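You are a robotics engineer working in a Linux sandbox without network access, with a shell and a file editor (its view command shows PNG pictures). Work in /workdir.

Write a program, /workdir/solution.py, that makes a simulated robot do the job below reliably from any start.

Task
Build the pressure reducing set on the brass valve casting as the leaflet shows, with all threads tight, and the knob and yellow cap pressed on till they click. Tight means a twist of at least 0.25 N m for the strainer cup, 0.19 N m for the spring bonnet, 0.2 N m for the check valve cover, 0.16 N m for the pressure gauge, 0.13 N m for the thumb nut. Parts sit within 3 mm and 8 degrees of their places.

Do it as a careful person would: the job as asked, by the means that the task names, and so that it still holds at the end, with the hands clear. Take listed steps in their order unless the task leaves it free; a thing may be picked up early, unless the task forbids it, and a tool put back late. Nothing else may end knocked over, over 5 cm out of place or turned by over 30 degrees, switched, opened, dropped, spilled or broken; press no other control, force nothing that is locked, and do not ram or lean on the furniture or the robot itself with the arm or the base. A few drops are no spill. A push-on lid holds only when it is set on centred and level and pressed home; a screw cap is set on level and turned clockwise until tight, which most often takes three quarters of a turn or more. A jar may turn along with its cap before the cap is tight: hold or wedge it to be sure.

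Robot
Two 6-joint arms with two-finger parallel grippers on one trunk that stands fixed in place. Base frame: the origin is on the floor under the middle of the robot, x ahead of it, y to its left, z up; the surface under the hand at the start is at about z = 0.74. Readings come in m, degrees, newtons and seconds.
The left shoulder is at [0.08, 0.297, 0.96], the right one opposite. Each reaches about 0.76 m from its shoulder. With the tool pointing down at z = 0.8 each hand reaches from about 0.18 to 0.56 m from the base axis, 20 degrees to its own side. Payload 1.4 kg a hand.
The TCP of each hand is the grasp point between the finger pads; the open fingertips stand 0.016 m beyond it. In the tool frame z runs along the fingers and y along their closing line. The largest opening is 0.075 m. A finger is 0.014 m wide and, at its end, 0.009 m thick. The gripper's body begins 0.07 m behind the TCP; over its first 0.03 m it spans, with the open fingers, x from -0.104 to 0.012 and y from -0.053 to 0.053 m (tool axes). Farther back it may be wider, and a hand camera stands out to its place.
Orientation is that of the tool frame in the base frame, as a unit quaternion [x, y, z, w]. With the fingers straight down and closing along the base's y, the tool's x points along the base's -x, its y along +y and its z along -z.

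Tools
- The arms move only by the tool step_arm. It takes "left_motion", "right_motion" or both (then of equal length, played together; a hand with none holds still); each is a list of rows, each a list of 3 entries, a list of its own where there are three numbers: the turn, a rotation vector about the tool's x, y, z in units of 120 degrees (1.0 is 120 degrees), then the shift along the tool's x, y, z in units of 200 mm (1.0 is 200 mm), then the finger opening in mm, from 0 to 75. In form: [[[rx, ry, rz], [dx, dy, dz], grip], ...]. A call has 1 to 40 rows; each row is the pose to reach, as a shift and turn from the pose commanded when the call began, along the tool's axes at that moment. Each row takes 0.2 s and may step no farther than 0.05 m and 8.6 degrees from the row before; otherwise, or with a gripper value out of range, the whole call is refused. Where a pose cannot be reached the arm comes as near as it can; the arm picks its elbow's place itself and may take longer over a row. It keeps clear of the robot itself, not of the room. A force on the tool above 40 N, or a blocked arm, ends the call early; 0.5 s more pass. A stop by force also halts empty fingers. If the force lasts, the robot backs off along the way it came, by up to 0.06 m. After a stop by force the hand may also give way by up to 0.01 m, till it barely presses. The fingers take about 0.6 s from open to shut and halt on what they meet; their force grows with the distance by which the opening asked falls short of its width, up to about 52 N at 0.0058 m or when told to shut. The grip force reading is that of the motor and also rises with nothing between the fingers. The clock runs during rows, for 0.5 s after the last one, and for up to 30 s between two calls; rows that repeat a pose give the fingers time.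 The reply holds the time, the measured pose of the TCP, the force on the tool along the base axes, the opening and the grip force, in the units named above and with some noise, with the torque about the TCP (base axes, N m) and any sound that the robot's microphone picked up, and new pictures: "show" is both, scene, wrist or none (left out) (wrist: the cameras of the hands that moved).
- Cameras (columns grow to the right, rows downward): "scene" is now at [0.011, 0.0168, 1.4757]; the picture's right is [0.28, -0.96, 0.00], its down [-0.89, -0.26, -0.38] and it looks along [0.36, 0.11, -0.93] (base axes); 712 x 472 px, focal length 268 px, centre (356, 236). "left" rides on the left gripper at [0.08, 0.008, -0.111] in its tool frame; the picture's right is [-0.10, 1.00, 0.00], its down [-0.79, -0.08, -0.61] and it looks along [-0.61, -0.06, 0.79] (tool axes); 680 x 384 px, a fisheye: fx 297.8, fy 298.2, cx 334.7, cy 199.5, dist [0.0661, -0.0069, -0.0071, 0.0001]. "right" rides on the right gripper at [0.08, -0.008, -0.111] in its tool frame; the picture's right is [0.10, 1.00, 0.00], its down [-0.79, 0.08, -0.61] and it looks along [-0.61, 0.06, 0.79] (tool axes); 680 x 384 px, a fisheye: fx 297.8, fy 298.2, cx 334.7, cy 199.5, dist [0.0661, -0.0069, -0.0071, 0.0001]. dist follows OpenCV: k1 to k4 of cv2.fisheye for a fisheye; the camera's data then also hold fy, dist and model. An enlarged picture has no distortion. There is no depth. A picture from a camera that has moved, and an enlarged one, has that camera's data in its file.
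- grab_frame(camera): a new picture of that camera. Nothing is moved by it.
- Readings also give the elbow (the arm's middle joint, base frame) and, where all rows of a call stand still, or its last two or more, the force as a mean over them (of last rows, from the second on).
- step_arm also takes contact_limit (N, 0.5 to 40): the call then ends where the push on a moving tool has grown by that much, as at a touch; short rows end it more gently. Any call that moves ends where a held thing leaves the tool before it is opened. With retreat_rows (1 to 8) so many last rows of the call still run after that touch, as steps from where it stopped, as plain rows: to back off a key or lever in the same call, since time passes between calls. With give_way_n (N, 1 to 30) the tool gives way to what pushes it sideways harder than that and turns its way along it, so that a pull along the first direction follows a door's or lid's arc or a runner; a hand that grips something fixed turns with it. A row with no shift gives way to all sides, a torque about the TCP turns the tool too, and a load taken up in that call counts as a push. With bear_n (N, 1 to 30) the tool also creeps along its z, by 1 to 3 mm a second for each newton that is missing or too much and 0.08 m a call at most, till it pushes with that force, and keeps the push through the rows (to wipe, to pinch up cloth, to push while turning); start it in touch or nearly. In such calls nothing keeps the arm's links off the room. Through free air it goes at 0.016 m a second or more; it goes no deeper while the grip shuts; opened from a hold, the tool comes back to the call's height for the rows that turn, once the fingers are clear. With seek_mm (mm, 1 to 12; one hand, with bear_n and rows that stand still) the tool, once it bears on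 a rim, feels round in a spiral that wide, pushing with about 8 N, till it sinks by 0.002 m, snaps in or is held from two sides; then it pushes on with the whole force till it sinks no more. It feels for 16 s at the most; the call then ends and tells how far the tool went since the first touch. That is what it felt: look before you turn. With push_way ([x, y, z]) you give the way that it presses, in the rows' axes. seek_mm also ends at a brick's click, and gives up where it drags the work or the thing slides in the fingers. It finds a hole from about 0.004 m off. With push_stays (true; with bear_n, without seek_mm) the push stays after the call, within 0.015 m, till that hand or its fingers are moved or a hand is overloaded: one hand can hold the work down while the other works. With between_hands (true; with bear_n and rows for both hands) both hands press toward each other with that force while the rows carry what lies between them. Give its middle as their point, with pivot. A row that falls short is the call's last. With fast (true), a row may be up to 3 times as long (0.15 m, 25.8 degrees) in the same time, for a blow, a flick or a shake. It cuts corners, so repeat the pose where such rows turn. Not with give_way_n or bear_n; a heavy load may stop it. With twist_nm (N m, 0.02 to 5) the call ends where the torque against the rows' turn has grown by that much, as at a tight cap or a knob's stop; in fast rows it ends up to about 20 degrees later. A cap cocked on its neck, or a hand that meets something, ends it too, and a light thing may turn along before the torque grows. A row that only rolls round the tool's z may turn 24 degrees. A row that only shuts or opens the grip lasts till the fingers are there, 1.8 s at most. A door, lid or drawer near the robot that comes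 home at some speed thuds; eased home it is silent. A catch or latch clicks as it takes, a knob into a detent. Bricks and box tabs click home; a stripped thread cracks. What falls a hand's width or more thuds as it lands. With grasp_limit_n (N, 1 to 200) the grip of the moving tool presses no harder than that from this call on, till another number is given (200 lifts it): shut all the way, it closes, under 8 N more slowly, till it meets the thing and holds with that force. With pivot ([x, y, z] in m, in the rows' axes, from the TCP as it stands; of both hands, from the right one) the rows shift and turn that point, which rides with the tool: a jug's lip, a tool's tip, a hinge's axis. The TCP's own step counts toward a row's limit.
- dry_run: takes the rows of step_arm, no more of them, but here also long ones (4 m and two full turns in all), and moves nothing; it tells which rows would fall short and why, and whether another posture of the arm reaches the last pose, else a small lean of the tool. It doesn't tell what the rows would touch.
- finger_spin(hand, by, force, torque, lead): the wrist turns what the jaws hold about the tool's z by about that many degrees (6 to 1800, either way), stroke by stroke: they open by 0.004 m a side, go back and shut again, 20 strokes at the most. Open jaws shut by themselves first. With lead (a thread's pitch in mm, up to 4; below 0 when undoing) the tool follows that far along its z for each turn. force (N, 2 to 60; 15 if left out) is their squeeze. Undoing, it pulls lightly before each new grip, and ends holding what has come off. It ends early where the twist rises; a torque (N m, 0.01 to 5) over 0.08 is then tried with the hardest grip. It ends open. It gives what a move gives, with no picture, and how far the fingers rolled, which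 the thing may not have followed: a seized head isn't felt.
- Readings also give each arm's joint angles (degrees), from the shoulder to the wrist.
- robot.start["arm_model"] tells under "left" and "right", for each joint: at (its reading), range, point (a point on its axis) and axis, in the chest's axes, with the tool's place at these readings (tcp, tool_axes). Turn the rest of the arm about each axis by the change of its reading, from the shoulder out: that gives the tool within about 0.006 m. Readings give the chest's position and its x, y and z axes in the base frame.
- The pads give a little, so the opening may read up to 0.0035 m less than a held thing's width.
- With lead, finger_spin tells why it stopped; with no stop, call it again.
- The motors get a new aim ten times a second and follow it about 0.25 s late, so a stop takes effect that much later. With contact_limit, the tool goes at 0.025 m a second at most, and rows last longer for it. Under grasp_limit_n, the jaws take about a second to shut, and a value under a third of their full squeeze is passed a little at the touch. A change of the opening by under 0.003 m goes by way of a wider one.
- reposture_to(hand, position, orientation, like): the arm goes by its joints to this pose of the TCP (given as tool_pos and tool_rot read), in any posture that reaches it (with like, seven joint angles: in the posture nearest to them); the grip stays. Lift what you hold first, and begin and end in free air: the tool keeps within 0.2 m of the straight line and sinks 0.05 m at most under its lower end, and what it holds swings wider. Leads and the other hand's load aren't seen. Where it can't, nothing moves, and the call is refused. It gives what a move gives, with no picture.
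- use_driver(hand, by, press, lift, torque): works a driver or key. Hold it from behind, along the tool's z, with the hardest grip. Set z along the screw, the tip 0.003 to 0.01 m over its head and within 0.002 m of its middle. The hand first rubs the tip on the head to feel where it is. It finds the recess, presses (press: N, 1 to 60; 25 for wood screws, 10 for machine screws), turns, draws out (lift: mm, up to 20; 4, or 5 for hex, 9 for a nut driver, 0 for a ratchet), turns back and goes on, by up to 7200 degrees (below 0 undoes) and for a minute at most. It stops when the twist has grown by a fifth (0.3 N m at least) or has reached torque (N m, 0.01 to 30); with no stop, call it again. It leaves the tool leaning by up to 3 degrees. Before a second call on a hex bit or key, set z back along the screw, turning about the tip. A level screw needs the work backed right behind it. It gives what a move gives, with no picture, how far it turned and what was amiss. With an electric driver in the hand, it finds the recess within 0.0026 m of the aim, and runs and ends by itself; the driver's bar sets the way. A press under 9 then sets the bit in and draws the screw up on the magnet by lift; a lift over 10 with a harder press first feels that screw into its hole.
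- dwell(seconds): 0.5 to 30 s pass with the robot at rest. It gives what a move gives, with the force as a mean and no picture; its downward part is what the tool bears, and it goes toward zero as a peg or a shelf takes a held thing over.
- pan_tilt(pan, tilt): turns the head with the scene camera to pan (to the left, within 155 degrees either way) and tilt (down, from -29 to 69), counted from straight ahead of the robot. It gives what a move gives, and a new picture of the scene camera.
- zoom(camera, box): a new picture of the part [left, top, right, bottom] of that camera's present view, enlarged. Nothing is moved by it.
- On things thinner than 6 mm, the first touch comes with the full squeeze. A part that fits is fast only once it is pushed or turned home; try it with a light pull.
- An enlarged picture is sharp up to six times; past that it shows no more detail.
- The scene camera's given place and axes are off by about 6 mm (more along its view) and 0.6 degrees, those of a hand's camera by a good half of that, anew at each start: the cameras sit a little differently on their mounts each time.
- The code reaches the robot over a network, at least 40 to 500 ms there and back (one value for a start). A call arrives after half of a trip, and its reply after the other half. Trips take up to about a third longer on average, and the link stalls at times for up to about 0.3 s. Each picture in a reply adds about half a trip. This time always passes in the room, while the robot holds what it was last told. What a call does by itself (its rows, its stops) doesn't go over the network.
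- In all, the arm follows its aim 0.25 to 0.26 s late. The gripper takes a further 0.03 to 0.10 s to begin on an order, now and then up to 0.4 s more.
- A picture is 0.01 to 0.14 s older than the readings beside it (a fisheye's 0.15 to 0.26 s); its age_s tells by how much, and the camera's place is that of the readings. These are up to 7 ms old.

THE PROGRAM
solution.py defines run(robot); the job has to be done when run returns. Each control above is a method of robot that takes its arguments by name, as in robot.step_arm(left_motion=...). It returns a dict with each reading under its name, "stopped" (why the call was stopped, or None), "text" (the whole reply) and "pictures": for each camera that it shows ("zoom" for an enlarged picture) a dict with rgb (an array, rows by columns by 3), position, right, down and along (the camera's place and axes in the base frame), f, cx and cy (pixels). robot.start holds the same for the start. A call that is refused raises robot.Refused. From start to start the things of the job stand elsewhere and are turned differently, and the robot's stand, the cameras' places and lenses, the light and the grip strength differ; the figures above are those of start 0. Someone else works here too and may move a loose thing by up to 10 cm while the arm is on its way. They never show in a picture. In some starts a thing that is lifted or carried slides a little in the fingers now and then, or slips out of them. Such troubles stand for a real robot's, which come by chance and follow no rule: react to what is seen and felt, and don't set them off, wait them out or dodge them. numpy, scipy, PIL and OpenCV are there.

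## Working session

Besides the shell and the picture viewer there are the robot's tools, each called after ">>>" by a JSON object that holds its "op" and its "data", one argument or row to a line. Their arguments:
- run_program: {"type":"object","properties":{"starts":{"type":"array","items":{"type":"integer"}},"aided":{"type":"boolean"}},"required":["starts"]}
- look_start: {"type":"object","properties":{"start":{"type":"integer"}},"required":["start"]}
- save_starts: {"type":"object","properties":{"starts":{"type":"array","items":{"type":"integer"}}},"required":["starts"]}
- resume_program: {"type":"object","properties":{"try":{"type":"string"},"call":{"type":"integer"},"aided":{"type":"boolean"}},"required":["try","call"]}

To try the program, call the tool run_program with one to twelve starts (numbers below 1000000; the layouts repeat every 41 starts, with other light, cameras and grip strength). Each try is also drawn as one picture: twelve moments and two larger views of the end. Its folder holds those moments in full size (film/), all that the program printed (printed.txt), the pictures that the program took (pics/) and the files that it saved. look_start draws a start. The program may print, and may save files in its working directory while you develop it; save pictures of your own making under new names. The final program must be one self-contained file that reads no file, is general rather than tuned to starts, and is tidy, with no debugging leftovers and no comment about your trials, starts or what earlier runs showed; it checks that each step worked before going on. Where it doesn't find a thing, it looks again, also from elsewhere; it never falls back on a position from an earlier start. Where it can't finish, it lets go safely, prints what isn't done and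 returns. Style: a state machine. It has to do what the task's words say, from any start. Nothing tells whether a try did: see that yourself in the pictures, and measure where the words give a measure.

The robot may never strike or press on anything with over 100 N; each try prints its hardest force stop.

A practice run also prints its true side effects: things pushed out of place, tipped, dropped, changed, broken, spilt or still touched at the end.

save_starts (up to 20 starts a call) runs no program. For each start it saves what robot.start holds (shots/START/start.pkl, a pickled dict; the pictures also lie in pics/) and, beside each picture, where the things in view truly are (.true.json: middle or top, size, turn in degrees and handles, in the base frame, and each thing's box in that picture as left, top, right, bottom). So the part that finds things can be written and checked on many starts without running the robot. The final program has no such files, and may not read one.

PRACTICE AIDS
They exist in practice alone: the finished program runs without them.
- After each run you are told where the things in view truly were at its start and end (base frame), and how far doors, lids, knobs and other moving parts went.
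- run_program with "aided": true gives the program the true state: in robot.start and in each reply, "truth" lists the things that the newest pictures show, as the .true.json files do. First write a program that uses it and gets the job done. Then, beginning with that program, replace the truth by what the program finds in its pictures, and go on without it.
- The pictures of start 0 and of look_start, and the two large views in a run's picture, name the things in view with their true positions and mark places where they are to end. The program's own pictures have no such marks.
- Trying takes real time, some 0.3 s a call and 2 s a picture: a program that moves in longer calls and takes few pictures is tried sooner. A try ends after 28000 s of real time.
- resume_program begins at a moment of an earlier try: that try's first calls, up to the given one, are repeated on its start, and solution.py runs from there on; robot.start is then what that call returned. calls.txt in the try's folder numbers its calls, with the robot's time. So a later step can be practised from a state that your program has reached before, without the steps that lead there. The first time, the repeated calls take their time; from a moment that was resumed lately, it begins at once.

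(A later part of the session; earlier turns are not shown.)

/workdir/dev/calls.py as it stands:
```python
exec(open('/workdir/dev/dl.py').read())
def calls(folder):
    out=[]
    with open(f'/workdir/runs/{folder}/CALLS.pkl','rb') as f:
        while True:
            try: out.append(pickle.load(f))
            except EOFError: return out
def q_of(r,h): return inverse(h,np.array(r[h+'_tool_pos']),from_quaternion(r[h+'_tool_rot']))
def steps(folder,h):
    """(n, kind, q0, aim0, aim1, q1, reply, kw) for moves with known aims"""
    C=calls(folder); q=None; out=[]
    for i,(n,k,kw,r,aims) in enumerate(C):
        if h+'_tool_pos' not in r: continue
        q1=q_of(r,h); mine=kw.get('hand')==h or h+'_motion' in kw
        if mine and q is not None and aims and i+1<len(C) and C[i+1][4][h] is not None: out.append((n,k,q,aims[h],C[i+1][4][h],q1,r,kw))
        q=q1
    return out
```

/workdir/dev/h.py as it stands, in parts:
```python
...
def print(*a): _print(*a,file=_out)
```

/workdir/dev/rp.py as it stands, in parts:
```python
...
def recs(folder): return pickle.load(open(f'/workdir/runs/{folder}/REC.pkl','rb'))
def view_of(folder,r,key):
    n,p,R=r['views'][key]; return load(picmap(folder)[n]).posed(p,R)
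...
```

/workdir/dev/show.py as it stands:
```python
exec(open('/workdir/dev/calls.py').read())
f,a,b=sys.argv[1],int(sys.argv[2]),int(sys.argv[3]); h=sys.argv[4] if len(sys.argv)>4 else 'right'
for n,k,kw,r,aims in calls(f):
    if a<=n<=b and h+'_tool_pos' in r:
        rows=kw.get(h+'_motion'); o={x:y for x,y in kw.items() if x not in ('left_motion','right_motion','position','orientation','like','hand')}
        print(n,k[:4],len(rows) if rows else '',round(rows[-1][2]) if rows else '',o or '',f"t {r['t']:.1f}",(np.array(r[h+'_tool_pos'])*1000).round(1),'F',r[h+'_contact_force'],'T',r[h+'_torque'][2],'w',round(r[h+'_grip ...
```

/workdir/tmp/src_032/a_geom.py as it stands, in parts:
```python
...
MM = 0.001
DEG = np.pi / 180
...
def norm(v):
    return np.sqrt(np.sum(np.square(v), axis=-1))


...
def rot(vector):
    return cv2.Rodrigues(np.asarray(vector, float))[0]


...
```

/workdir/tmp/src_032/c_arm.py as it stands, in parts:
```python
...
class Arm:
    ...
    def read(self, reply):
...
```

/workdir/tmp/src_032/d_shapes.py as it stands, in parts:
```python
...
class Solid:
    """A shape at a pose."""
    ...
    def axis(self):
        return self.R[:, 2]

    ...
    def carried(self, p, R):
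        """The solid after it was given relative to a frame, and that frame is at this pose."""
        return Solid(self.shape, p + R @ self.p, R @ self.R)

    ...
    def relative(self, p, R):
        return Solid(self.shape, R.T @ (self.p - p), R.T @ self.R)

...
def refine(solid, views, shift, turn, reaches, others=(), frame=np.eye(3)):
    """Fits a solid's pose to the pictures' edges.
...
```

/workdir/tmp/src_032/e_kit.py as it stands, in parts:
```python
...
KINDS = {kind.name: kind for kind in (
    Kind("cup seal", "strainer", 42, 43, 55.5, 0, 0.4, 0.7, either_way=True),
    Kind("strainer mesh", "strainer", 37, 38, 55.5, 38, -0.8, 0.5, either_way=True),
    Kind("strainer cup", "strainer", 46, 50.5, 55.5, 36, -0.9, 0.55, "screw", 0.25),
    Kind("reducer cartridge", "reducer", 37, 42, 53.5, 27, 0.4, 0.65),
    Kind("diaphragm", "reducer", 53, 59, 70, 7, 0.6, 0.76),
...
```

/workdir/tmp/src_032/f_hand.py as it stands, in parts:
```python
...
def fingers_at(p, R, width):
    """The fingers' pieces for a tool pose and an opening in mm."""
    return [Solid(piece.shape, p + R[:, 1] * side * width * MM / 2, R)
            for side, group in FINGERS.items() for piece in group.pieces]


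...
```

```bash
cd /workdir && grep -h "fasten" runs/03[12]_start*/OUT.txt runs/030_start*/OUT.txt 2>/dev/null | grep "\[ " | grep -v "fasten True \[" | sed 's/^ *fasten //' | awk '{ s=$0; sub(/^[^[]*/,"",s); print $1, s }' | cut -c1-260 | tail -64
```

```text
True [ 6 13 9 3 10 11 7 7 11 10 8 7 8 13 11 ]False 933 77 [ 8 9 4 7 9 7 8 7 8 2 8 5 4 5 ]False 1060 [ 7 11 11 19 24 20 21 20 25 23 26 28 33 30 32 33 31 32 24 30 24 29 25 37 29 ]False 1089 [ 15 44 66 ]True 1089 [ 3.3 -0.5 40.4] F 2
True [ 0 6 3 4 6 5 5 6 2 9 4 3 4 6 ]False 2129 [ 4 5 4 8 6 7 6 10 13 8 9 8 -4 8 8 ]False 2182 [ 8 11 18 19 23 21 22 28 28 25 28 32 30 34 42 ]True 2204 [ 2.6  2.4 54.3] F 1
True [ 4 8 5 5 7 8 12 10 8 8 10 6 5 7 ]False 1061 [ 5 12 8 12 14 19 26 28 36 36 35 38 36 33 29 35 20 23 21 21 16 17 21 24 14 3 14 12 6 10 5 13 8 10 ]False 1087 [ 14 35 49 43 48 50 49 50 47 52 48 ]True 1099 [ 3.2 -4.8 44.6] F 2
True [ 5 12 8 9 11 6 6 7 8 10 8 13 18 23 23 22 27 26 31 30 36 37 37 36 38 39 39 74 ]True 1075 [ 1.9 -0.5 51.9] F 0
True [ 10 10 7 8 15 9 11 13 9 6 6 14 8 11 ]False 1059 [ 2 9 6 12 6 10 15 18 22 24 28 ]False 1088 [ 21 29 31 31 38 37 33 30 30 25 25 16 8 31 39 46 50 ]True 1112 [ 1.1 -2.  49.5] F 2
True [ 8 11 11 6 9 7 7 10 11 6 9 9 15 18 21 22 25 24 28 26 28 36 37 31 34 36 37 33 50 ]True 1080 [-0.5  1.9 39. ] F 1
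True [ 4 7 10 8 4 5 10 7 7 5 9 -1 7 6 6 ]False 2143 [ 5 4 6 9 3 13 15 14 7 3 6 17 17 22 17 21 19 28 24 31 29 30 30 33 36 34 39 42 ]True 2207 [ 2.   0.1 52.7] F -0
True [ 12 7 8 5 7 9 6 4 11 7 7 8 7 11 ]False 1060 [ 4 2 12 10 9 18 25 24 33 32 35 39 39 47 48 58 ]True 1090 [ 1.5  2.8 45.2] F 1
True [ 8 8 5 11 7 7 6 7 13 6 5 16 13 18 20 21 25 30 27 28 32 35 33 38 35 37 35 53 ]True 1076 [ 1.5  1.5 52.4] F 1
True [ 12 10 10 10 8 9 6 6 11 7 7 7 6 8 ]False 1060 [ 9 9 9 9 12 15 21 26 26 33 33 43 47 ]True 1088 [-0.5  0.2 51.5] F 2
True [ 7 8 8 8 11 9 7 9 7 8 15 8 12 15 ]False 1060 [ 15 12 17 23 21 29 27 31 32 31 36 35 35 33 36 49 ]True 1082 [ 1.7  1.9 39. ] F 0
True [ 5 5 10 10 14 17 17 21 20 25 26 29 29 27 32 36 38 37 37 41 ]True 2127 [ 2 5 0 3 26 33 32 36 44 ]True 2143 [ 6 26 32 36 38 45 ]True 2148 [ 0.9  0.6 56.5] F 1
True [ 8 7 12 13 9 11 8 7 8 8 6 6 4 6 ]False 1060 [ 12 6 13 14 17 15 23 27 32 37 40 40 48 55 ]True 1087 [ 3.  -3.1 45.3] F 1
True [ 10 9 12 10 8 13 11 9 12 12 8 11 18 19 24 20 21 24 27 26 32 35 33 30 39 38 37 38 38 43 46 ]True 1080 [ 4.  -3.9 51.5] F 1
True [ 5 8 7 9 5 7 7 3 7 2 5 10 5 10 ]False 1060 [ 10 12 19 24 24 28 31 31 37 42 50 ]True 1074 [-0.5  1.  52.6] F -0
True [ 9 6 12 10 3 12 9 11 8 12 12 8 15 15 ]False 1060 [ 14 20 13 23 30 28 25 31 33 34 32 36 37 38 35 50 ]True 1083 [ 1.  -2.9 39.1] F 1
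True [ 4 3 4 7 2 8 12 7 2 7 9 9 8 8 ]False 2140 [ 8 6 7 8 9 8 7 9 6 ]False 2170 [ 8 7 9 10 7 8 8 9 15 11 12 10 10 14 9 ]False 2224 [ 1 6 -3 13 14 19 21 19 23 24 22 27 31 32 31 41 35 ]True 2256 [ 3.5  1.5 52.8] F 2
True [ 12 7 6 8 9 5 5 8 7 8 7 8 8 6 ]False 1060 [ 8 5 7 10 7 16 20 21 30 33 33 34 40 45 46 51 57 ]True 1091 [ 1.1  0.4 45.6] F 2
True [ 7 10 12 7 8 9 12 14 8 10 ]False 1045 [ 11 10 12 17 21 18 18 20 22 25 29 29 32 30 36 38 38 37 37 41 41 42 51 ]True 1081 [ 0.7 -1.7 53.7] F 1
True [ 6 3 3 7 6 7 4 9 4 6 8 9 11 ]False 1056 [ 4 7 8 4 5 4 8 11 3 15 17 17 20 25 30 35 39 45 43 52 ]True 1104 [-0.1 -0.9 51.4] F 0
True [ 8 5 9 8 12 7 6 7 10 6 8 9 9 12 18 18 22 22 23 25 23 26 32 31 31 36 36 32 30 56 ]True 1082 [ 0.2 -1.6 40.1] F 1
True [ 7 6 8 4 8 6 5 5 8 ]False 2120 [ 7 5 6 8 8 6 11 8 13 9 4 2 16 15 22 21 19 25 28 29 32 29 30 34 35 41 ]True 2186 [ 2.   0.2 54. ] F 2
True [ 6 1 6 5 7 8 3 5 8 11 8 8 9 9 11 ]False 1062 [ 6 10 18 16 17 17 15 22 24 24 23 25 22 23 18 22 28 26 29 34 30 34 32 45 37 37 28 ]False 1104 [ -10 12 18 10 18 17 17 18 15 32 28 20 30 26 24 26 33 33 34 35 33 38 38 43 45 47 49 48 ]True 1147 [ -1.6 -38.6  40.
True [ 8 7 9 9 12 9 8 7 5 7 4 12 19 16 18 24 24 26 31 30 33 33 33 36 37 37 37 57 ]True 1077 [ 4.  -2.9 51.2] F 0
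True [ 7 9 7 14 6 10 5 9 9 6 3 3 6 8 ]False 1060 [ 8 6 9 10 11 13 25 22 27 35 39 42 50 ]True 1088 [-0.3 -2.3 50. ] F 1
True [ 9 11 11 3 6 2 11 6 10 6 4 12 10 7 10 ]False 1052 [ 5 12 16 14 23 24 26 23 27 29 33 31 24 38 33 34 32 48 62 ]True 1082 [ 0.3 -1.7 37.9] F 1
True [ 3 5 7 5 8 8 3 7 6 9 14 15 17 21 21 19 26 26 31 32 28 34 33 39 39 ]True 2147 [ 2.7  1.1 54. ] F 0
True [ 2 6 6 6 8 7 2 5 2 1 1 3 4 5 ]False 1061 [ 2 2 3 8 13 24 28 32 33 38 43 43 48 47 43 51 55 ]True 1093 [ 4.1  0.5 42.3] F 1
True [ 7 9 5 4 3 10 7 9 10 7 9 9 7 9 8 ]False 935 75 [ 8 6 7 7 9 7 21 43 64 ]True 1032 [ -1 6 7 7 8 8 5 7 7 8 13 15 23 25 28 26 29 29 34 32 36 38 40 36 35 57 ]True 1093 [ 3.4 -0.4 51.6] F 2
True [ 3 26 33 39 40 46 41 34 21 22 24 32 31 30 29 12 0 -7 29 40 40 55 ]True 1006 [ 26 52 61 ]True 1007 [ 4.6 -0.5 55.5] F 0
True [ 6 7 3 6 11 6 5 4 7 9 4 8 10 17 18 16 23 19 24 24 31 30 28 31 29 35 36 33 33 51 ]True 1081 [ 2.4  1.9 39.8] F 2
True [ 5 3 4 4 6 7 1 6 5 2 4 3 3 12 ]False 2140 [ -1 3 3 3 6 3 -1 9 3 3 5 7 7 8 6 8 9 10 7 6 5 4 2 6 6 5 4 4 8 3 5 ]False 2188 [ 5 13 6 4 -5 7 10 14 22 19 21 22 22 30 26 29 30 30 36 35 34 41 47 ]True 2236 [-0.4 -0.1 52.6] F 1
True [ 8 9 7 6 9 11 7 13 10 6 11 7 4 13 6 ]False 1063 [ 7 7 8 10 13 20 23 27 35 40 40 45 52 51 ]True 1090 [ 2.2  0.1 44.7] F 3
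True [ 6 12 12 11 10 16 6 10 12 10 6 6 13 18 14 26 30 20 29 31 33 37 35 35 38 38 40 37 59 ]True 1080 [ 0.8  0.3 52. ] F 0
True [ 2 7 4 12 14 7 3 7 8 2 6 4 8 5 7 ]False 1064 [ 2 7 4 9 4 8 8 4 5 11 19 17 9 9 25 29 27 22 32 35 40 35 40 35 42 45 40 42 31 32 27 30 20 23 ]False 1127 [ 16 29 43 49 ]True 1128 [-0.1 -0.  51.9] F 1
True [ 9 13 8 11 9 8 13 7 10 9 11 7 13 18 18 24 21 27 26 30 29 34 28 36 40 34 40 34 46 74 ]True 1080 [-0.9 -1.1 39.2] F 1
True [ 4 6 9 4 7 6 5 7 5 2 5 7 5 5 ]False 2135 [ 7 3 7 6 9 8 7 9 8 15 15 16 19 23 24 26 26 26 32 36 33 38 38 ]True 2191 [ 2.7  2.2 54.4] F 1
True [ 7 13 12 14 8 11 12 10 8 12 11 10 8 9 9 ]False 1058 [ 3 7 3 10 12 21 22 24 35 30 35 40 48 53 ]True 1085 [ 1.9 -2.3 44.9] F 2
True [ 8 8 9 6 9 7 8 9 5 8 7 14 18 17 22 19 23 23 26 31 32 33 29 33 32 35 32 37 38 65 ]True 1079 [ 2.3 -0.5 52.4] F 1
True [ 6 7 7 8 9 11 5 5 8 3 10 8 6 5 6 ]False 1063 [ 7 10 7 10 12 17 17 9 25 22 26 27 33 33 37 39 46 55 ]True 1098 [ 2.7  0.5 50.6] F 1
True [ 6 7 10 9 8 7 10 7 11 5 8 8 8 19 18 15 ]False 1063 [ 17 22 21 20 27 29 28 27 31 32 30 36 35 34 33 58 ]True 1082 [ 0.6  1.1 39.5] F 0
True [ 9 6 9 5 7 6 5 4 3 10 9 8 8 6 0 ]False 2143 [ 4 5 4 8 8 9 6 8 17 15 14 24 23 24 23 28 30 33 29 28 37 31 34 31 31 27 31 22 24 22 24 18 14 ]False 2214 [ 0 2 25 28 37 37 38 45 ]True 2224 [-0.2 -0.2 54.2] F -0
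True [ 10 6 2 7 7 9 7 5 6 6 4 2 5 3 ]False 1060 [ 12 13 12 10 23 14 17 19 25 31 32 34 40 47 44 50 53 ]True 1090 [ 1.8 -2.4 44.3] F 2
True [ 4 8 8 11 11 7 13 10 7 6 8 11 14 21 20 18 25 25 28 30 32 33 36 34 34 37 37 52 ]True 1079 [ 2.3 -3.7 52. ] F 2
True [ 7 3 5 4 9 5 5 5 10 2 8 6 4 3 8 1 0 2 -2 -3 3 0 ]False 1051 [ 1 9 8 2 3 9 4 8 4 8 3 2 1 3 9 ]False 1105 [ 1 4 5 11 10 18 22 26 29 32 37 39 48 53 ]True 1132 [ 1.6 -0.1 52.9] F 1
True [ 3 11 11 10 9 10 7 7 11 10 7 9 12 15 24 24 21 26 25 29 33 35 36 38 33 34 46 61 ]True 1080 [-0.2 -2.5 39.7] F 1
True [ 4 6 3 6 8 9 7 6 6 6 6 7 6 4 5 ]False 2144 [ 3 9 6 7 6 12 13 17 13 26 20 27 25 26 32 37 34 37 37 42 ]True 2188 [ 3.1 -0.5 54.3] F 2
True [ 10 11 12 12 12 7 11 11 16 11 11 15 13 12 11 ]False 1062 [ 8 12 11 16 14 21 22 25 29 31 39 41 39 48 52 ]True 1087 [ 6.4 -3.9 46.8] F 2
True [ 12 14 14 13 12 11 13 13 10 9 8 13 17 18 20 20 26 28 28 33 31 33 39 36 39 42 44 43 44 41 54 ]True 1080 [ 4.9 -2.4 51.2] F 3
True [ 12 5 9 8 11 14 13 9 9 10 11 6 16 10 8 ]False 1053 [ 11 10 12 21 18 21 24 24 34 31 34 37 41 37 39 43 47 52 ]True 1081 [-0.  -1.2 49.5] F 1
True [ 11 10 12 10 19 12 13 10 9 10 9 ]False 1045 [ 7 11 10 10 16 13 15 24 21 20 22 21 30 26 24 36 33 38 33 38 37 39 37 69 ]True 1090 [-2.5 -2.  38.2] F 1
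True [ -1 8 2 5 6 4 7 3 11 4 1 3 5 8 7 3 9 9 5 5 6 5 5 6 5 4 10 6 5 4 5 5 4 5 4 5 6 1 4 4 5 3 7 5 7 6 3 2 4 9 1 1 5 9 8 5 3 7 3 5 6 6 6 6 5 0 2 9 6 4 6 8 6 3 6 -1 7 8 5 5 2 4 4 7 7 4 5 7 4 7 7 7 3 3 2 4 5 4 7 3 3 4 8 4 8 4 3 3 4 5 3 2 4 5 3 6 4 5 ]False 2114 [
False [ 9 9 10 8 12 5 8 10 10 7 9 10 9 10 ]False 1060 [ 7 7 9 10 13 20 24 26 36 38 38 37 41 40 32 31 35 25 25 27 26 21 29 27 30 31 28 31 28 ]False 1102 [-0.2  0.5 43.8] F -1
True [ 9 10 11 11 9 9 12 11 16 10 13 11 6 12 17 20 25 25 28 25 30 31 28 34 38 38 40 39 37 38 39 67 ]True 1084 [ 0.9 -1.4 52.6] F 2
True [ 6 8 10 14 7 6 8 6 13 9 12 9 10 11 9 ]False 1063 [ 5 9 11 11 18 18 25 18 19 15 11 23 27 30 34 43 42 49 ]True 1098 [ 0.3  0.1 48.5] F 2
True [ 8 10 7 6 5 13 7 7 7 10 12 11 11 12 10 ]False 1052 [ 13 9 18 15 19 24 23 29 25 31 32 32 35 36 36 36 38 49 ]True 1081 [-0.3 -2.1 39.9] F 1
True [ 9 7 6 4 7 4 9 5 8 ]False 2121 [ 10 5 8 11 7 14 14 20 18 22 23 28 22 30 23 32 29 33 36 30 40 39 ]True 2165 [ 3.9  0.1 56.3] F 1
True [ 13 10 13 11 12 14 12 14 10 11 9 13 11 12 11 ]False 1064 [ 15 13 17 16 12 21 18 22 27 29 33 37 40 42 50 54 ]True 1088 [ 2.3  2.9 44.7] F 2
True [ 12 7 9 6 8 13 10 6 11 10 12 21 17 22 20 25 28 33 27 29 22 26 ]False 1061 [ 21 23 27 26 32 31 31 36 32 39 33 33 50 64 ]True 1078 [-0.3 -3.  53. ] F 3
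True [ 7 1 8 9 9 9 9 10 11 7 11 6 5 5 7 ]False 1063 [ 9 6 9 9 12 17 21 19 25 31 32 33 24 16 22 28 35 41 45 50 ]True 1099 [ 1.4 -0.8 48.8] F 2
True [ 6 12 2 5 9 10 7 7 8 ]False 1040 [ 3 6 3 8 5 12 14 20 18 15 20 27 21 27 26 30 27 28 29 30 56 ]True 1084 [ 2.3  0.2 37.7] F 2
True [ 4 10 15 5 10 9 10 7 10 5 6 8 8 9 5 ]False 2144 [ 4 9 9 8 6 8 9 7 10 9 11 8 4 6 ]False 2194 [ 5 5 8 4 6 6 8 10 10 7 9 5 13 11 14 ]False 2248 [ 2 7 2 13 21 24 21 22 26 29 24 31 29 29 34 35 35 40 37 ]True 2280 [ 0.6  1.4 54.6] F 0
True [ 13 14 13 10 9 13 5 14 11 11 8 8 8 7 ]False 1060 [ 7 7 6 12 16 20 26 29 30 29 37 39 38 44 46 43 40 51 49 ]True 1087 [ 0.8  6.8 44.7] F 1
True [ 8 11 8 8 9 10 8 11 5 5 11 10 9 7 ]False 1060 [ 10 5 7 10 16 17 20 20 23 32 35 37 41 41 48 50 61 ]True 1089 [ 0.6  3.3 45.2] F 0
```

```bash
cd /workdir && python3 dev/show.py 032_start40 345 390 | cut -c1-150 | sed "s/{'bear_n': 22.5}/B/" | head -50; grep -n -A14 "strainer cup slipped" runs/032_start40/OUT.txt | cut -c1-220
```

```text
345 step 3 0 B t 500.4 [ 344.9 -279.1  836.5] F [-0.4, -3.3, 24.2] T 0.1 w 37.5 56.0 roll 63.5  
346 step 3 0 B t 501.8 [ 344.9 -279.   836.4] F [-1.1, -3.5, 25.2] T 0.09 w 37.5 55.7 roll 67.1  
347 step 3 0 B t 503.2 [ 344.9 -278.8  836.4] F [-2.0, -3.3, 23.0] T 0.1 w 37.5 55.9 roll 70.8  
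348 repo    t 504.2 [ 344.4 -278.5  838.1] F [-1.2, 0.0, 1.7] T 0.02 w 37.5 56.2 roll 70.5  
349 step 6 0 B t 506.2 [ 345.  -278.2  836.8] F [-1.0, -3.1, 21.9] T 0.03 w 37.5 55.7 roll 70.6  
350 step 3 0 B t 507.5 [ 345.1 -278.3  836.7] F [-0.9, -3.9, 24.3] T 0.07 w 37.5 56.7 roll 71.0  
351 step 3 0 B t 508.9 [ 345.1 -278.2  836.5] F [-2.5, -4.5, 23.1] T 0.07 w 37.5 56.3 roll 72.0  
352 step 3 0 B t 510.2 [ 345.2 -278.   836.4] F [-3.1, -4.3, 24.7] T 0.09 w 37.5 56.6 roll 76.1  
353 step 3 0 B t 511.6 [ 345.3 -277.8  836.4] F [-2.2, -5.3, 24.6] T 0.1 w 37.5 55.7 roll 79.3  
354 step 3 0 B t 513.0 [ 345.3 -277.7  836.4] F [-1.8, -4.2, 23.5] T 0.13 w 37.5 55.5 roll 83.2  
355 step 3 0 B t 514.4 [ 345.5 -277.6  836.3] F [-4.0, -4.9, 24.3] T 0.2 w 37.5 56.5 roll 86.6  
356 step 3 0 B t 515.7 [ 345.5 -277.5  836.2] F [-3.5, -5.1, 24.6] T 0.24 w 37.5 56.2 roll 87.7  
357 step 3 0 B t 517.1 [ 345.6 -277.4  836.2] F [-4.6, -4.3, 24.6] T 0.26 w 37.5 56.1 roll 88.9  
358 step 3 0 B t 518.5 [ 345.7 -277.3  836.2] F [-4.7, -5.0, 24.9] T 0.36 w 37.5 56.0 roll 90.5  
359 step 3 0 B t 520.0 [ 345.7 -277.2  836.2] F [-3.9, -5.8, 23.6] T 0.38 w 37.5 55.3 roll 91.9  
360 step 3 0 B t 521.3 [ 345.8 -277.1  836.2] F [-4.0, -5.0, 24.3] T 0.38 w 37.5 56.4 roll 93.2  
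361 step 3 0 B t 522.7 [ 345.7 -276.9  836.3] F [-4.1, -4.1, 23.3] T 0.37 w 37.5 56.0 roll 94.3  
362 step 3 0 B t 524.1 [ 346.3 -276.4  835.9] F [-4.8, -4.4, 23.8] T 0.41 w 37.5 55.9 roll 96.2  
363 step 3 0 B t 525.4 [ 346.5 -275.9  835.8] F [-5.9, -4.5, 23.6] T 0.4 w 37.5 56.5 roll 97.4  
364 step 3 0 B t 526.8 [ 346.8 -274.8  835.8] F [-5.1, -4.8, 24.1] T 0.32 w 37.5 56.0 roll 99.2  
365 step 3 0 B t 528.1 [ 347.2 -274.3  835.8] F [-6.1, -5.3, 24.2] T 0.31 w 37.5 56.2 roll 100.3  
366 step 3 0 B t 529.5 [ 347.9 -273.   835.9] F [-4.8, -4.0, 24.0] T 0.35 w 37.5 56.4 roll 102.5  
367 step 3 0 B t 530.9 [ 348.3 -272.4  835.5] F [-5.9, -2.8, 23.8] T 0.25 w 37.5 56.2 roll 103.7  
368 step 3 0 B t 532.2 [ 348.9 -271.3  835.6] F [-6.4, -4.9, 23.8] T 0.25 w 37.5 55.5 roll 106.0  
369 step 3 0 B t 533.6 [ 349.2 -271.   835.5] F [-6.1, -3.5, 24.3] T 0.27 w 37.8 56.1 roll 106.8  
370 step 3 0 B t 535.0 [ 350.  -270.1  835.4] F [-7.1, -2.4, 24.5] T 0.26 w 37.8 56.1 roll 108.3  
371 step 3 0 B t 536.3 [ 350.8 -268.9  835.3] F [-6.7, -3.2, 24.1] T 0.21 w 37.8 55.8 roll 110.4  
372 step 3 0 B t 537.7 [ 351.  -268.4  835.2] F [-6.5, -2.8, 23.4] T 0.29 w 37.8 55.8 roll 111.7  
373 step 3 0 B t 539.1 [ 351.9 -267.8  835. ] F [-6.8, -2.1, 23.5] T 0.27 w 37.8 55.9 roll 113.1  
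374 step 3 0 B t 540.1 [ 352.  -268.1  835.1] F [-5.9, -1.9, 23.3] T 0.3 w 37.8 56.0 roll 113.3  
375 step 3 0 B t 541.0 [ 352.1 -268.9  835.4] F [-6.5, -1.0, 23.6] T 0.31 w 37.8 55.4 roll 113.4  
376 step 3 0 B t 542.0 [ 352.1 -269.4  835.4] F [-6.1, 0.1, 22.4] T 0.28 w 37.8 55.7 roll 113.5  
377 step 3 0 B t 542.9 [ 351.8 -269.4  835.3] F [-5.5, -0.7, 22.6] T 0.31 w 37.8 56.0 roll 113.6  
378 step 3 0 B t 543.9 [ 352.  -269.5  835.2] F [-6.1, 2.0, 22.7] T 0.28 w 37.8 56.4 roll 113.7  
379 repo    t 545.0 [ 352.1 -267.9  837.1] F [-1.6, 1.2, 1.7] T -0.16 w 37.8 56.0 roll 113.4  
380 step 1 47  t 546.1 [ 352.4 -268.4  837. ] F [0.5, 0.6, 0.6] T -0.01 w 46.3 0.1 roll 113.4  
381 step 17 47 {'fast': True} t 550.4 [ 362.5 -259.3  840.8] F [2.8, 6.0, 1.6] T -0.15 w 46.3 0.2 roll -116.0  
382 repo    t 551.3 [ 361.6 -259.8  840.2] F [0.9, 7.2, 2.5] T -0.14 w 46.3 0.1 roll -116.8  
383 repo    t 552.3 [ 361.7 -260.   840. ] F [1.3, 6.7, 3.6] T -0.14 w 46.2 0.1 roll -116.7  
384 repo    t 553.3 [ 362.5 -259.9  839.1] F [1.5, 7.1, 4.5] T -0.1 w 46.3 0.0 roll -116.8  
385 repo    t 554.3 [ 362.3 -260.7  838.9] F [3.7, 6.9, 0.4] T -0.13 w 46.3 0.1 roll -117.2  
386 step 1 0  t 555.6 [ 350.4 -279.9  835.4] F [0.5, 0.9, -0.7] T -0.01 w 0.2 42.7 roll -117.2  
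387 repo    t 556.6 [ 351.2 -278.4  835.3] F [-1.8, -0.6, 0.6] T 0.03 w 0.2 42.4 roll -117.3  
388 step 1 8  t 557.8 [ 355.  -276.5  836. ] F [0.6, 0.3, 0.2] T -0.02 w 8.0 0.1 roll -117.8  
389 step 9 8  t 560.4 [ 356.1 -276.9  929.5] F [-0.1, 0.3, -2.8] T 0.05 w 8.0 0.2 roll -117.6  
390 step 8 8 {'fast': True} t 562.8 [ 300.8 -384.5  969.4] F [-4.4, 2.0, -2.2] T 0.04 w 8.0 0.1 roll -20.0  
57:!! fit the strainer cup slipped out of the fingers t 556 n 386 None
58:Setback in fit: the strainer cup slipped out of the fingers
59-SURVEY t 576 missing [] casting [ 319.15 -359.46] -100 sh 0.51 tilted {'thumb nut': 17} mem 366
60-    yaw -5 span -120 125 d 269
61-    port mat 1 [0.54] moved [0.71 0.21] 0.1
62-    SEEN dz 1.7 tilt 0 sh 0.82 TRUE None  t 590 n 416
63-    RETAKE
64-    closed at [-0.09 -0.14  0.47]
65-    fasten True [ 11 29 47 49 50 49 51 ]True 1108 [ 0.7 -0.8 46.9] F 2
66-    port mat 1 [0.46] moved [ 0.27 -0.29] -0.3
67-    SEEN dz 1.4 tilt 0 sh 0.80 TRUE None  t 625 n 444
68-== reducer cartridge t 625
69-  look l reducer cartridge mat 1 c1.01 s1.01 [0.88] moved [ 0.04  0.23 -0.06] tilt 0 None n 449
70-    closed at [ 0.82 -0.19 -0.02]
71-  pick l reducer cartridge c 0.8 lean 0 at [0.33 0.31] w 22/20.2 ok True t 644
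72-  put [ 0.37 -0.04  0.75] q 0
```

```bash
cd /workdir && cat dev/calls.py && cat > tmp/a8.py <<'E'
exec(open('/workdir/dev/calls.py').read())
import glob,os
rows={}
for f in sorted(glob.glob('runs/03[12]_start*')):
    f=os.path.basename(f); seq=[]; prev=None
    for n,k,kw,r,aims in calls(f):
        if 'right_tool_pos' not in r: continue
        p=np.array(r['right_tool_pos'])*1000; m=kw.get('right_motion')
        if m and kw.get('bear_n',0)>10 and (len(m)==3 and m[0][0][2] or len(m)==6 and kw['bear_n'] not in (15,22,28)):
            if len(m)==6: seq=[prev]
            seq.append((p,r['right_torque'][2],kw['bear_n'],np.array(r['right_contact_force'])))
        elif seq:
            if len(seq)>2:
                d=[np.linalg.norm((s[0]-seq[1][0])[:2]) for s in seq[1:]]
                rows.setdefault(round(seq[1][2],1),[]).append((max(d),np.linalg.norm((p-seq[0][0])[:2]),max(s[1] for s in seq[1:]),max(np.linalg.norm(s[3][:2]) for s in seq[1:]),max(s[3][2] for s in seq[1:]),f[-7:],n))
            seq=[]
        prev=(p,)
for b,v in rows.items():
    v.sort(reverse=True); a=np.array([x[:5] for x in v])
    print(b,len(v),'drift pct',np.percentile(a[:,0],[50,75,90]).round(1),'Fxy',np.percentile(a[:,3],[50,90]).round(1),'Fz max',a[:,4].max())
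    for x in v[:6]: print('   %.1f %.1f T %.2f F %.1f'%x[:4],x[5:])
E
python3 tmp/a8.py
```

```text
exec(open('/workdir/dev/dl.py').read())
def calls(folder):
    out=[]
    with open(f'/workdir/runs/{folder}/CALLS.pkl','rb') as f:
        while True:
            try: out.append(pickle.load(f))
            except EOFError: return out
def q_of(r,h): return inverse(h,np.array(r[h+'_tool_pos']),from_quaternion(r[h+'_tool_rot']))
def steps(folder,h):
    """(n, kind, q0, aim0, aim1, q1, reply, kw) for moves with known aims"""
    C=calls(folder); q=None; out=[]
    for i,(n,k,kw,r,aims) in enumerate(C):
        if h+'_tool_pos' not in r: continue
        q1=q_of(r,h); mine=kw.get('hand')==h or h+'_motion' in kw
        if mine and q is not None and aims and i+1<len(C) and C[i+1][4][h] is not None: out.append((n,k,q,aims[h],C[i+1][4][h],q1,r,kw))
        q=q1
    return out
22.5 51 drift pct [1.4 2.3 4.6] Fxy [6.5 9.4] Fz max 26.1
   17.5 17.3 T 0.49 F 6.5 ('start34', 476)
   12.5 13.1 T 0.41 F 8.1 ('start40', 379)
   10.1 11.0 T 0.45 F 11.1 ('start34', 446)
   8.0 8.4 T 0.46 F 7.3 ('start27', 301)
   5.4 3.3 T 0.38 F 9.7 ('_start9', 336)
   4.6 4.5 T 0.10 F 8.6 ('start38', 254)
17.1 29 drift pct [1.9 2.5 3.3] Fxy [5.5 8.3] Fz max 20.7
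   3.8 4.3 T 0.53 F 5.4 ('start31', 803)
   3.5 4.5 T 0.66 F 3.7 ('_start3', 794)
   3.4 3.2 T 0.67 F 3.7 ('start40', 838)
   3.2 3.6 T 0.54 F 8.6 ('start39', 770)
   3.0 3.2 T 0.67 F 6.7 ('start21', 801)
   2.9 2.5 T 0.55 F 3.3 ('start18', 800)
18.0 49 drift pct [1.6 2.8 4.2] Fxy [6.3 8.6] Fz max 22.0
   7.7 7.5 T 0.45 F 6.2 ('start36', 1314)
   6.5 3.1 T 0.12 F 6.9 ('start21', 1148)
   6.3 3.2 T 0.11 F 7.0 ('start24', 1143)
   5.7 6.4 T 0.09 F 5.5 ('start18', 1158)
   4.5 5.0 T 0.14 F 4.9 ('start36', 1273)
   4.2 5.2 T 0.55 F 6.8 ('start35', 1419)
14.4 34 drift pct [2.  2.8 3.7] Fxy [5.4 8.6] Fz max 18.5
   4.9 5.8 T 0.50 F 5.2 ('_start9', 1265)
   4.6 5.0 T 0.43 F 4.9 ('start28', 1735)
   4.3 4.3 T 0.43 F 5.2 ('start18', 1469)
   3.7 3.5 T 0.52 F 7.1 ('start21', 1449)
   3.6 3.5 T 0.53 F 5.0 ('start24', 1328)
   3.1 3.0 T 0.12 F 8.3 ('start34', 1547)
11.7 60 drift pct [1.5 2.2 3.4] Fxy [5.2 7.7] Fz max 16.2
   13.0 13.3 T 0.33 F 3.4 ('start20', 1853)
   9.0 5.0 T 0.12 F 8.4 ('start25', 1606)
   8.7 9.3 T 0.39 F 7.8 ('start21', 1675)
   6.4 6.9 T 0.41 F 7.7 ('start27', 1548)
   4.0 4.3 T 0.39 F 7.0 ('start24', 1561)
   3.6 3.6 T 0.34 F 6.9 ('start26', 1432)
```

```bash
cd /workdir && cat dev/rp.py; cat dev/dl.py; ls tmp/*.py | head -80; cat build.py
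```

```text
"""replay helpers"""
exec(open('/workdir/dev/calls.py').read())
@lru_cache(maxsize=None)
def picmap(folder):
    ns=[n for n,k,*_ in calls(folder) if k in('grab_frame','zoom','pan_tilt')]
    fs=sorted((f for f in glob.glob(f'/workdir/runs/{folder}/pics/*.png') if not os.path.basename(f).startswith('000')),key=lambda f:int(os.path.basename(f).split('_')[0]))
    assert abs(len(ns)-len(fs))<2,(len(ns),len(fs)); return dict(zip(ns,fs))
def recs(folder): return pickle.load(open(f'/workdir/runs/{folder}/REC.pkl','rb'))
def view_of(folder,r,key):
    n,p,R=r['views'][key]; return load(picmap(folder)[n]).posed(p,R)
def fitted_of(r):
    c=Solid(CASTING,*r['casting']); return c,{n:Solid(SHAPES[n],[KINDS[n].port,0,KINDS[n].seat],rot_z(np.pi)).carried(c.p,c.R) for n in r['fitted']}
def draw(v,*solids,others=(),colours=((255,0,255),(255,255,0),(0,255,255),(255,80,0)),sp=2*MM):
    im=v.rgb.copy()
    for s,c in zip(solids,itertools.cycle(colours)):
        for u in np.clip(v.project(s.edges(v.p,sp,others)[0]),-99,9999): cv2.circle(im,(int(u[0]*16),int(u[1]*16)),14,c,-1,cv2.LINE_AA,4)
    return im
def label(im,t): cv2.putText(im,t,(3,16),0,0.55,(255,255,0),2); return im
def fit(im,w=450,h=254): return cv2.resize(im,(w,h),interpolation=cv2.INTER_AREA)
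class FakeArm:
    def __init__(s,hand,p,R,w): s.hand,s.pose,s.width=hand,(p,R),w
class FakeRig:
    def __init__(s,f,r): s.f,s.r=f,r
    def hand_view(s,*a): return view_of(s.f,s.r,'wide'),True
    def hand_zoom(s,*a): return view_of(s.f,s.r,'zoom')
def scene_of(f,r):
    S=object.__new__(Scene); S.rig=FakeRig(f,r); S.board=Board(*r['board']); S.casting=Solid(CASTING,*r['casting']); S.leaflet=r['leaflet'] and Solid(LEAFLET,*r['leaflet'])
    S.fitted=list(r['fitted']); S.loose={n:Solid(SHAPES[n],*v) for n,v in r['loose'].items()}
    S.pegs=[p.carried(S.board.centre,rot_z(S.board.yaw)) for p in PEGS]; S.reserved=[]; S.ruled_out=[]; return S
def head_sets(folder):
    """[(n, wide, tiles)] for each head survey of a run, with the corrected head pose"""
    pm=picmap(folder); ns=sorted(pm); out=[]; corr=None
    for i,n in enumerate(ns):
        if pm[n].endswith('scene.png') and i+12<len(ns):
            V=[load(pm[m]) for m in ns[i:i+13]]
            if corr is None: corr=fit_board(V[1:])
            V=[v.posed(v.p+UP*corr[1],corr[2]@v.R) for v in V]; yield ns[i+12],V[0],V[1:]
"""dev loader: executes the src modules into one namespace"""
import glob, json, pickle, os, sys, time
os.environ.setdefault('OMP_NUM_THREADS','1'); os.environ.setdefault('OPENBLAS_NUM_THREADS','1')
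for _f in sorted(glob.glob('/workdir/src/[a-z]_*.py')):
    exec(compile(open(_f).read(),_f,'exec'))
np.set_printoptions(precision=2,suppress=True,linewidth=200)
def load(path):
    p=json.load(open(path[:-4]+'.json')); p['rgb']=cv2.imread(path)[:,:,::-1].copy(); return View(p)
def survey_dir(s):
    return '/workdir/runs/005_start1' if s==1 else (f'/workdir/runs/006_start{s}' if 2<=s<=9 else f'/workdir/runs/007_start{s}')
def tiles(s): return [load(f) for f in sorted(glob.glob(survey_dir(s)+'/pics/*zoom.png'))[:12]]
def truth(s): return {o['name']:o for o in json.load(open(f'/workdir/shots/{s}/pics/000_scene.true.json'))['things']}
def save(name,im): cv2.imwrite('/workdir/tmp/'+name+'.png',np.ascontiguousarray(np.clip(im,0,255).astype(np.uint8)[...,::-1] if im.ndim==3 else np.clip(im,0,255).astype(np.uint8)))
def crop(view,centre,half,size=300,pts=None,label=None):
    c=view.project(np.array(centre)); k=size/(2*half*view.scale(np.array(centre)))
    M=np.array([[k,0,size/2-k*c[0]],[0,k,size/2-k*c[1]]]); im=cv2.warpAffine(view.rgb,M,(size,size),flags=cv2.INTER_CUBIC)
    if pts is not None:
        for u in np.clip((view.project(pts)-c)*k+size/2,-99,9999): cv2.circle(im,(int(u[0]*16),int(u[1]*16)),10,(255,0,255),-1,cv2.LINE_AA,4)
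    if label: cv2.putText(im,label,(2,12),0,0.4,(255,255,0),1)
    return im
def sheet(ims,cols):
    ims=list(ims)+[ims[0]*0]*(-len(ims)%cols); return np.vstack([np.hstack(ims[i:i+cols]) for i in range(0,len(ims),cols)])
def best_tile(T,X): return max(T,key=lambda v:np.min(np.minimum(v.project(np.array(X)),v.size-v.project(np.array(X)))))
def plot(series,w=330,h=250,title=''):
    im=np.full((h,w,3),255,np.uint8); A=np.concatenate([np.c_[x,y] for x,y in series]); lo,hi=A.min(0),A.max(0); hi=hi+1e-9
    f=lambda x,y:np.c_[30+(np.asarray(x)-lo[0])/(hi[0]-lo[0])*(w-40),h-20-(np.asarray(y)-lo[1])/(hi[1]-lo[1])*(h-40)].astype(np.int32)
    cv2.polylines(im,[f([lo[0],hi[0]],[0,0]),f([0,0],[lo[1],hi[1]])],False,(200,200,200))
    for k,(x,y) in enumerate(series):
        c=[(200,0,0),(0,0,220),(0,150,0),(200,0,200),(0,150,150),(0,0,0)][k%6]; cv2.polylines(im,[f(x,y)],False,c,1,cv2.LINE_AA)
        for u in f(x,y): cv2.circle(im,tuple(map(int,u)),2,c,-1)
    for t,u in ((f'{hi[1]:.2f} {title}',(2,12)),(f'{lo[1]:.2f}',(2,h-22)),(f'{lo[0]:.2f}',(25,h-5)),(f'{hi[0]:.2f}',(w-45,h-5))): cv2.putText(im,t,u,0,0.4,(0,0,0),1)
    return im
def use(n): exec(compile(open(f'/workdir/dev/{n}.py').read().split("\nif __name__")[0],n,'exec'),globals())
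tmp/a.py
tmp/a1.py
tmp/a2.py
tmp/a3.py
tmp/a4.py
tmp/a5.py
tmp/a6.py
tmp/a7.py
tmp/a8.py
tmp/e1.py
tmp/e2.py
tmp/e3.py
tmp/e4.py
tmp/e5.py
tmp/e6.py
tmp/e7.py
tmp/e8.py
tmp/e9.py
tmp/ed.py
tmp/final_027.py
tmp/q.py
tmp/sol_031.py
"""build.py [dev files...]: src/* (+ dev additions) -> solution.py"""
import glob,sys
parts=sorted(glob.glob('/workdir/src/[a-z]_*.py'))+sys.argv[1:]
open('/workdir/solution.py','w').write(''.join(open(f).read() for f in parts))
compile(open('/workdir/solution.py').read(),'solution.py','exec')
```

```bash
cd /workdir && cat > tmp/a9.py <<'E'
exec(open('/workdir/dev/rp.py').read())
for f in sys.argv[1:]:
    for r in recs(f):
        if r['tag']!='held': continue
        kind=KINDS[r['kind']]; n,vp,vR=r['views']['zoom']; view=view_of(f,r,'zoom')
        hand=min(r['arms'],key=lambda h:norm(r['arms'][h][0]-vp)); p,R,w=r['arms'][hand]
        taken=Solid(kind.shape,*r['taken']); fingers=fingers_at(p,R,w); out=[]
        for slide,tilt in ((0,0),(3,0),(6,0)):
            guess=taken.carried(p+R[:,2]*slide*MM,R@rot([0,tilt*DEG,0]))
            out.append(refine(guess,[view],np.array([2,.3,1.5])*MM,[.01,.06,.01],(3,2,1,.6,.4),fingers,R))
        sh=[o[1] for o in out]; k=int(np.argmax(np.array(sh)+[.05,0,0]))
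        if k and sh[0]>max(.45,.8*kind.plain):
            rel=[(o[0].relative(p,R).p-taken.p)*1000 for o in out]
            print(f[-7:],r['n'],kind.name,np.round(sh,2),rel[0].round(1),rel[k].round(1),'tilt %.0f %.0f'%tuple(out[j][0].relative(p,R).axis[0]/DEG for j in (0,k)),flush=True)
E
(timeout 280 python3 tmp/a9.py 032_start3{1,2,3,4,5} > tmp/o1.txt 2>&1 &) ; timeout 280 python3 tmp/a9.py 032_start3{6,7,8,9} 032_start40 032_start70 > tmp/o2.txt 2>&1; sleep 5; cat tmp/o1.txt tmp/o2.txt
```

```text
start31 613 coil spring [0.55 0.64 0.61] [-0.2  0.3 -0.2] [ 0.5 -0.   2.6] tilt 1 1
start31 1480 thumb nut [0.66 0.74 0.3 ] [ 0.1 -0.  -0.2] [-1.6  0.1  1.8] tilt -1 1
start32 1326 test point cap [0.78 0.91 0.8 ] [0.9 0.3 0.9] [0.  0.4 2.5] tilt -1 -2
start32 1608 stop lever [0.71 0.79 0.59] [ 0.3  0.5 -0. ] [0.4 0.5 1.2] tilt 1 -3
start33 1480 stop lever [0.68 0.76 0.62] [-0.8  0.3  1.3] [-1.4  0.4  2.7] tilt 0 1
start34 1336 test point cap [0.67 0.85 0.32] [-0.7  0.2 -0.7] [-1.7  0.2  1.4] tilt 1 -2
start35 1125 check valve cover [0.48 0.66 0.68] [0.8 0.4 2.2] [0.1 0.2 3.9] tilt -2 -0
start36 1557 stop lever [0.73 0.8  0.72] [ 0.4 -0.3  0.5] [-0.2 -0.2  2.3] tilt 0 0
start37 1057 test point cap [0.84 0.9  0.71] [1.7 0.2 0.1] [0.4 0.4 2.7] tilt -1 -1
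start38 1122 pressure gauge [0.48 0.49 0.89] [5.5 0.  3.6] [1.5 0.  4.4] tilt -7 0
start39 619 spring plate [0.71 0.77 0.46] [ 0.5 -0.2 -0.1] [-0.3 -0.1  1. ] tilt -0 0
start40 1144 test point cap [0.82 0.92 0.68] [ 0.8 -0.1 -0.1] [-0.1  0.   1.6] tilt -1 -2
```

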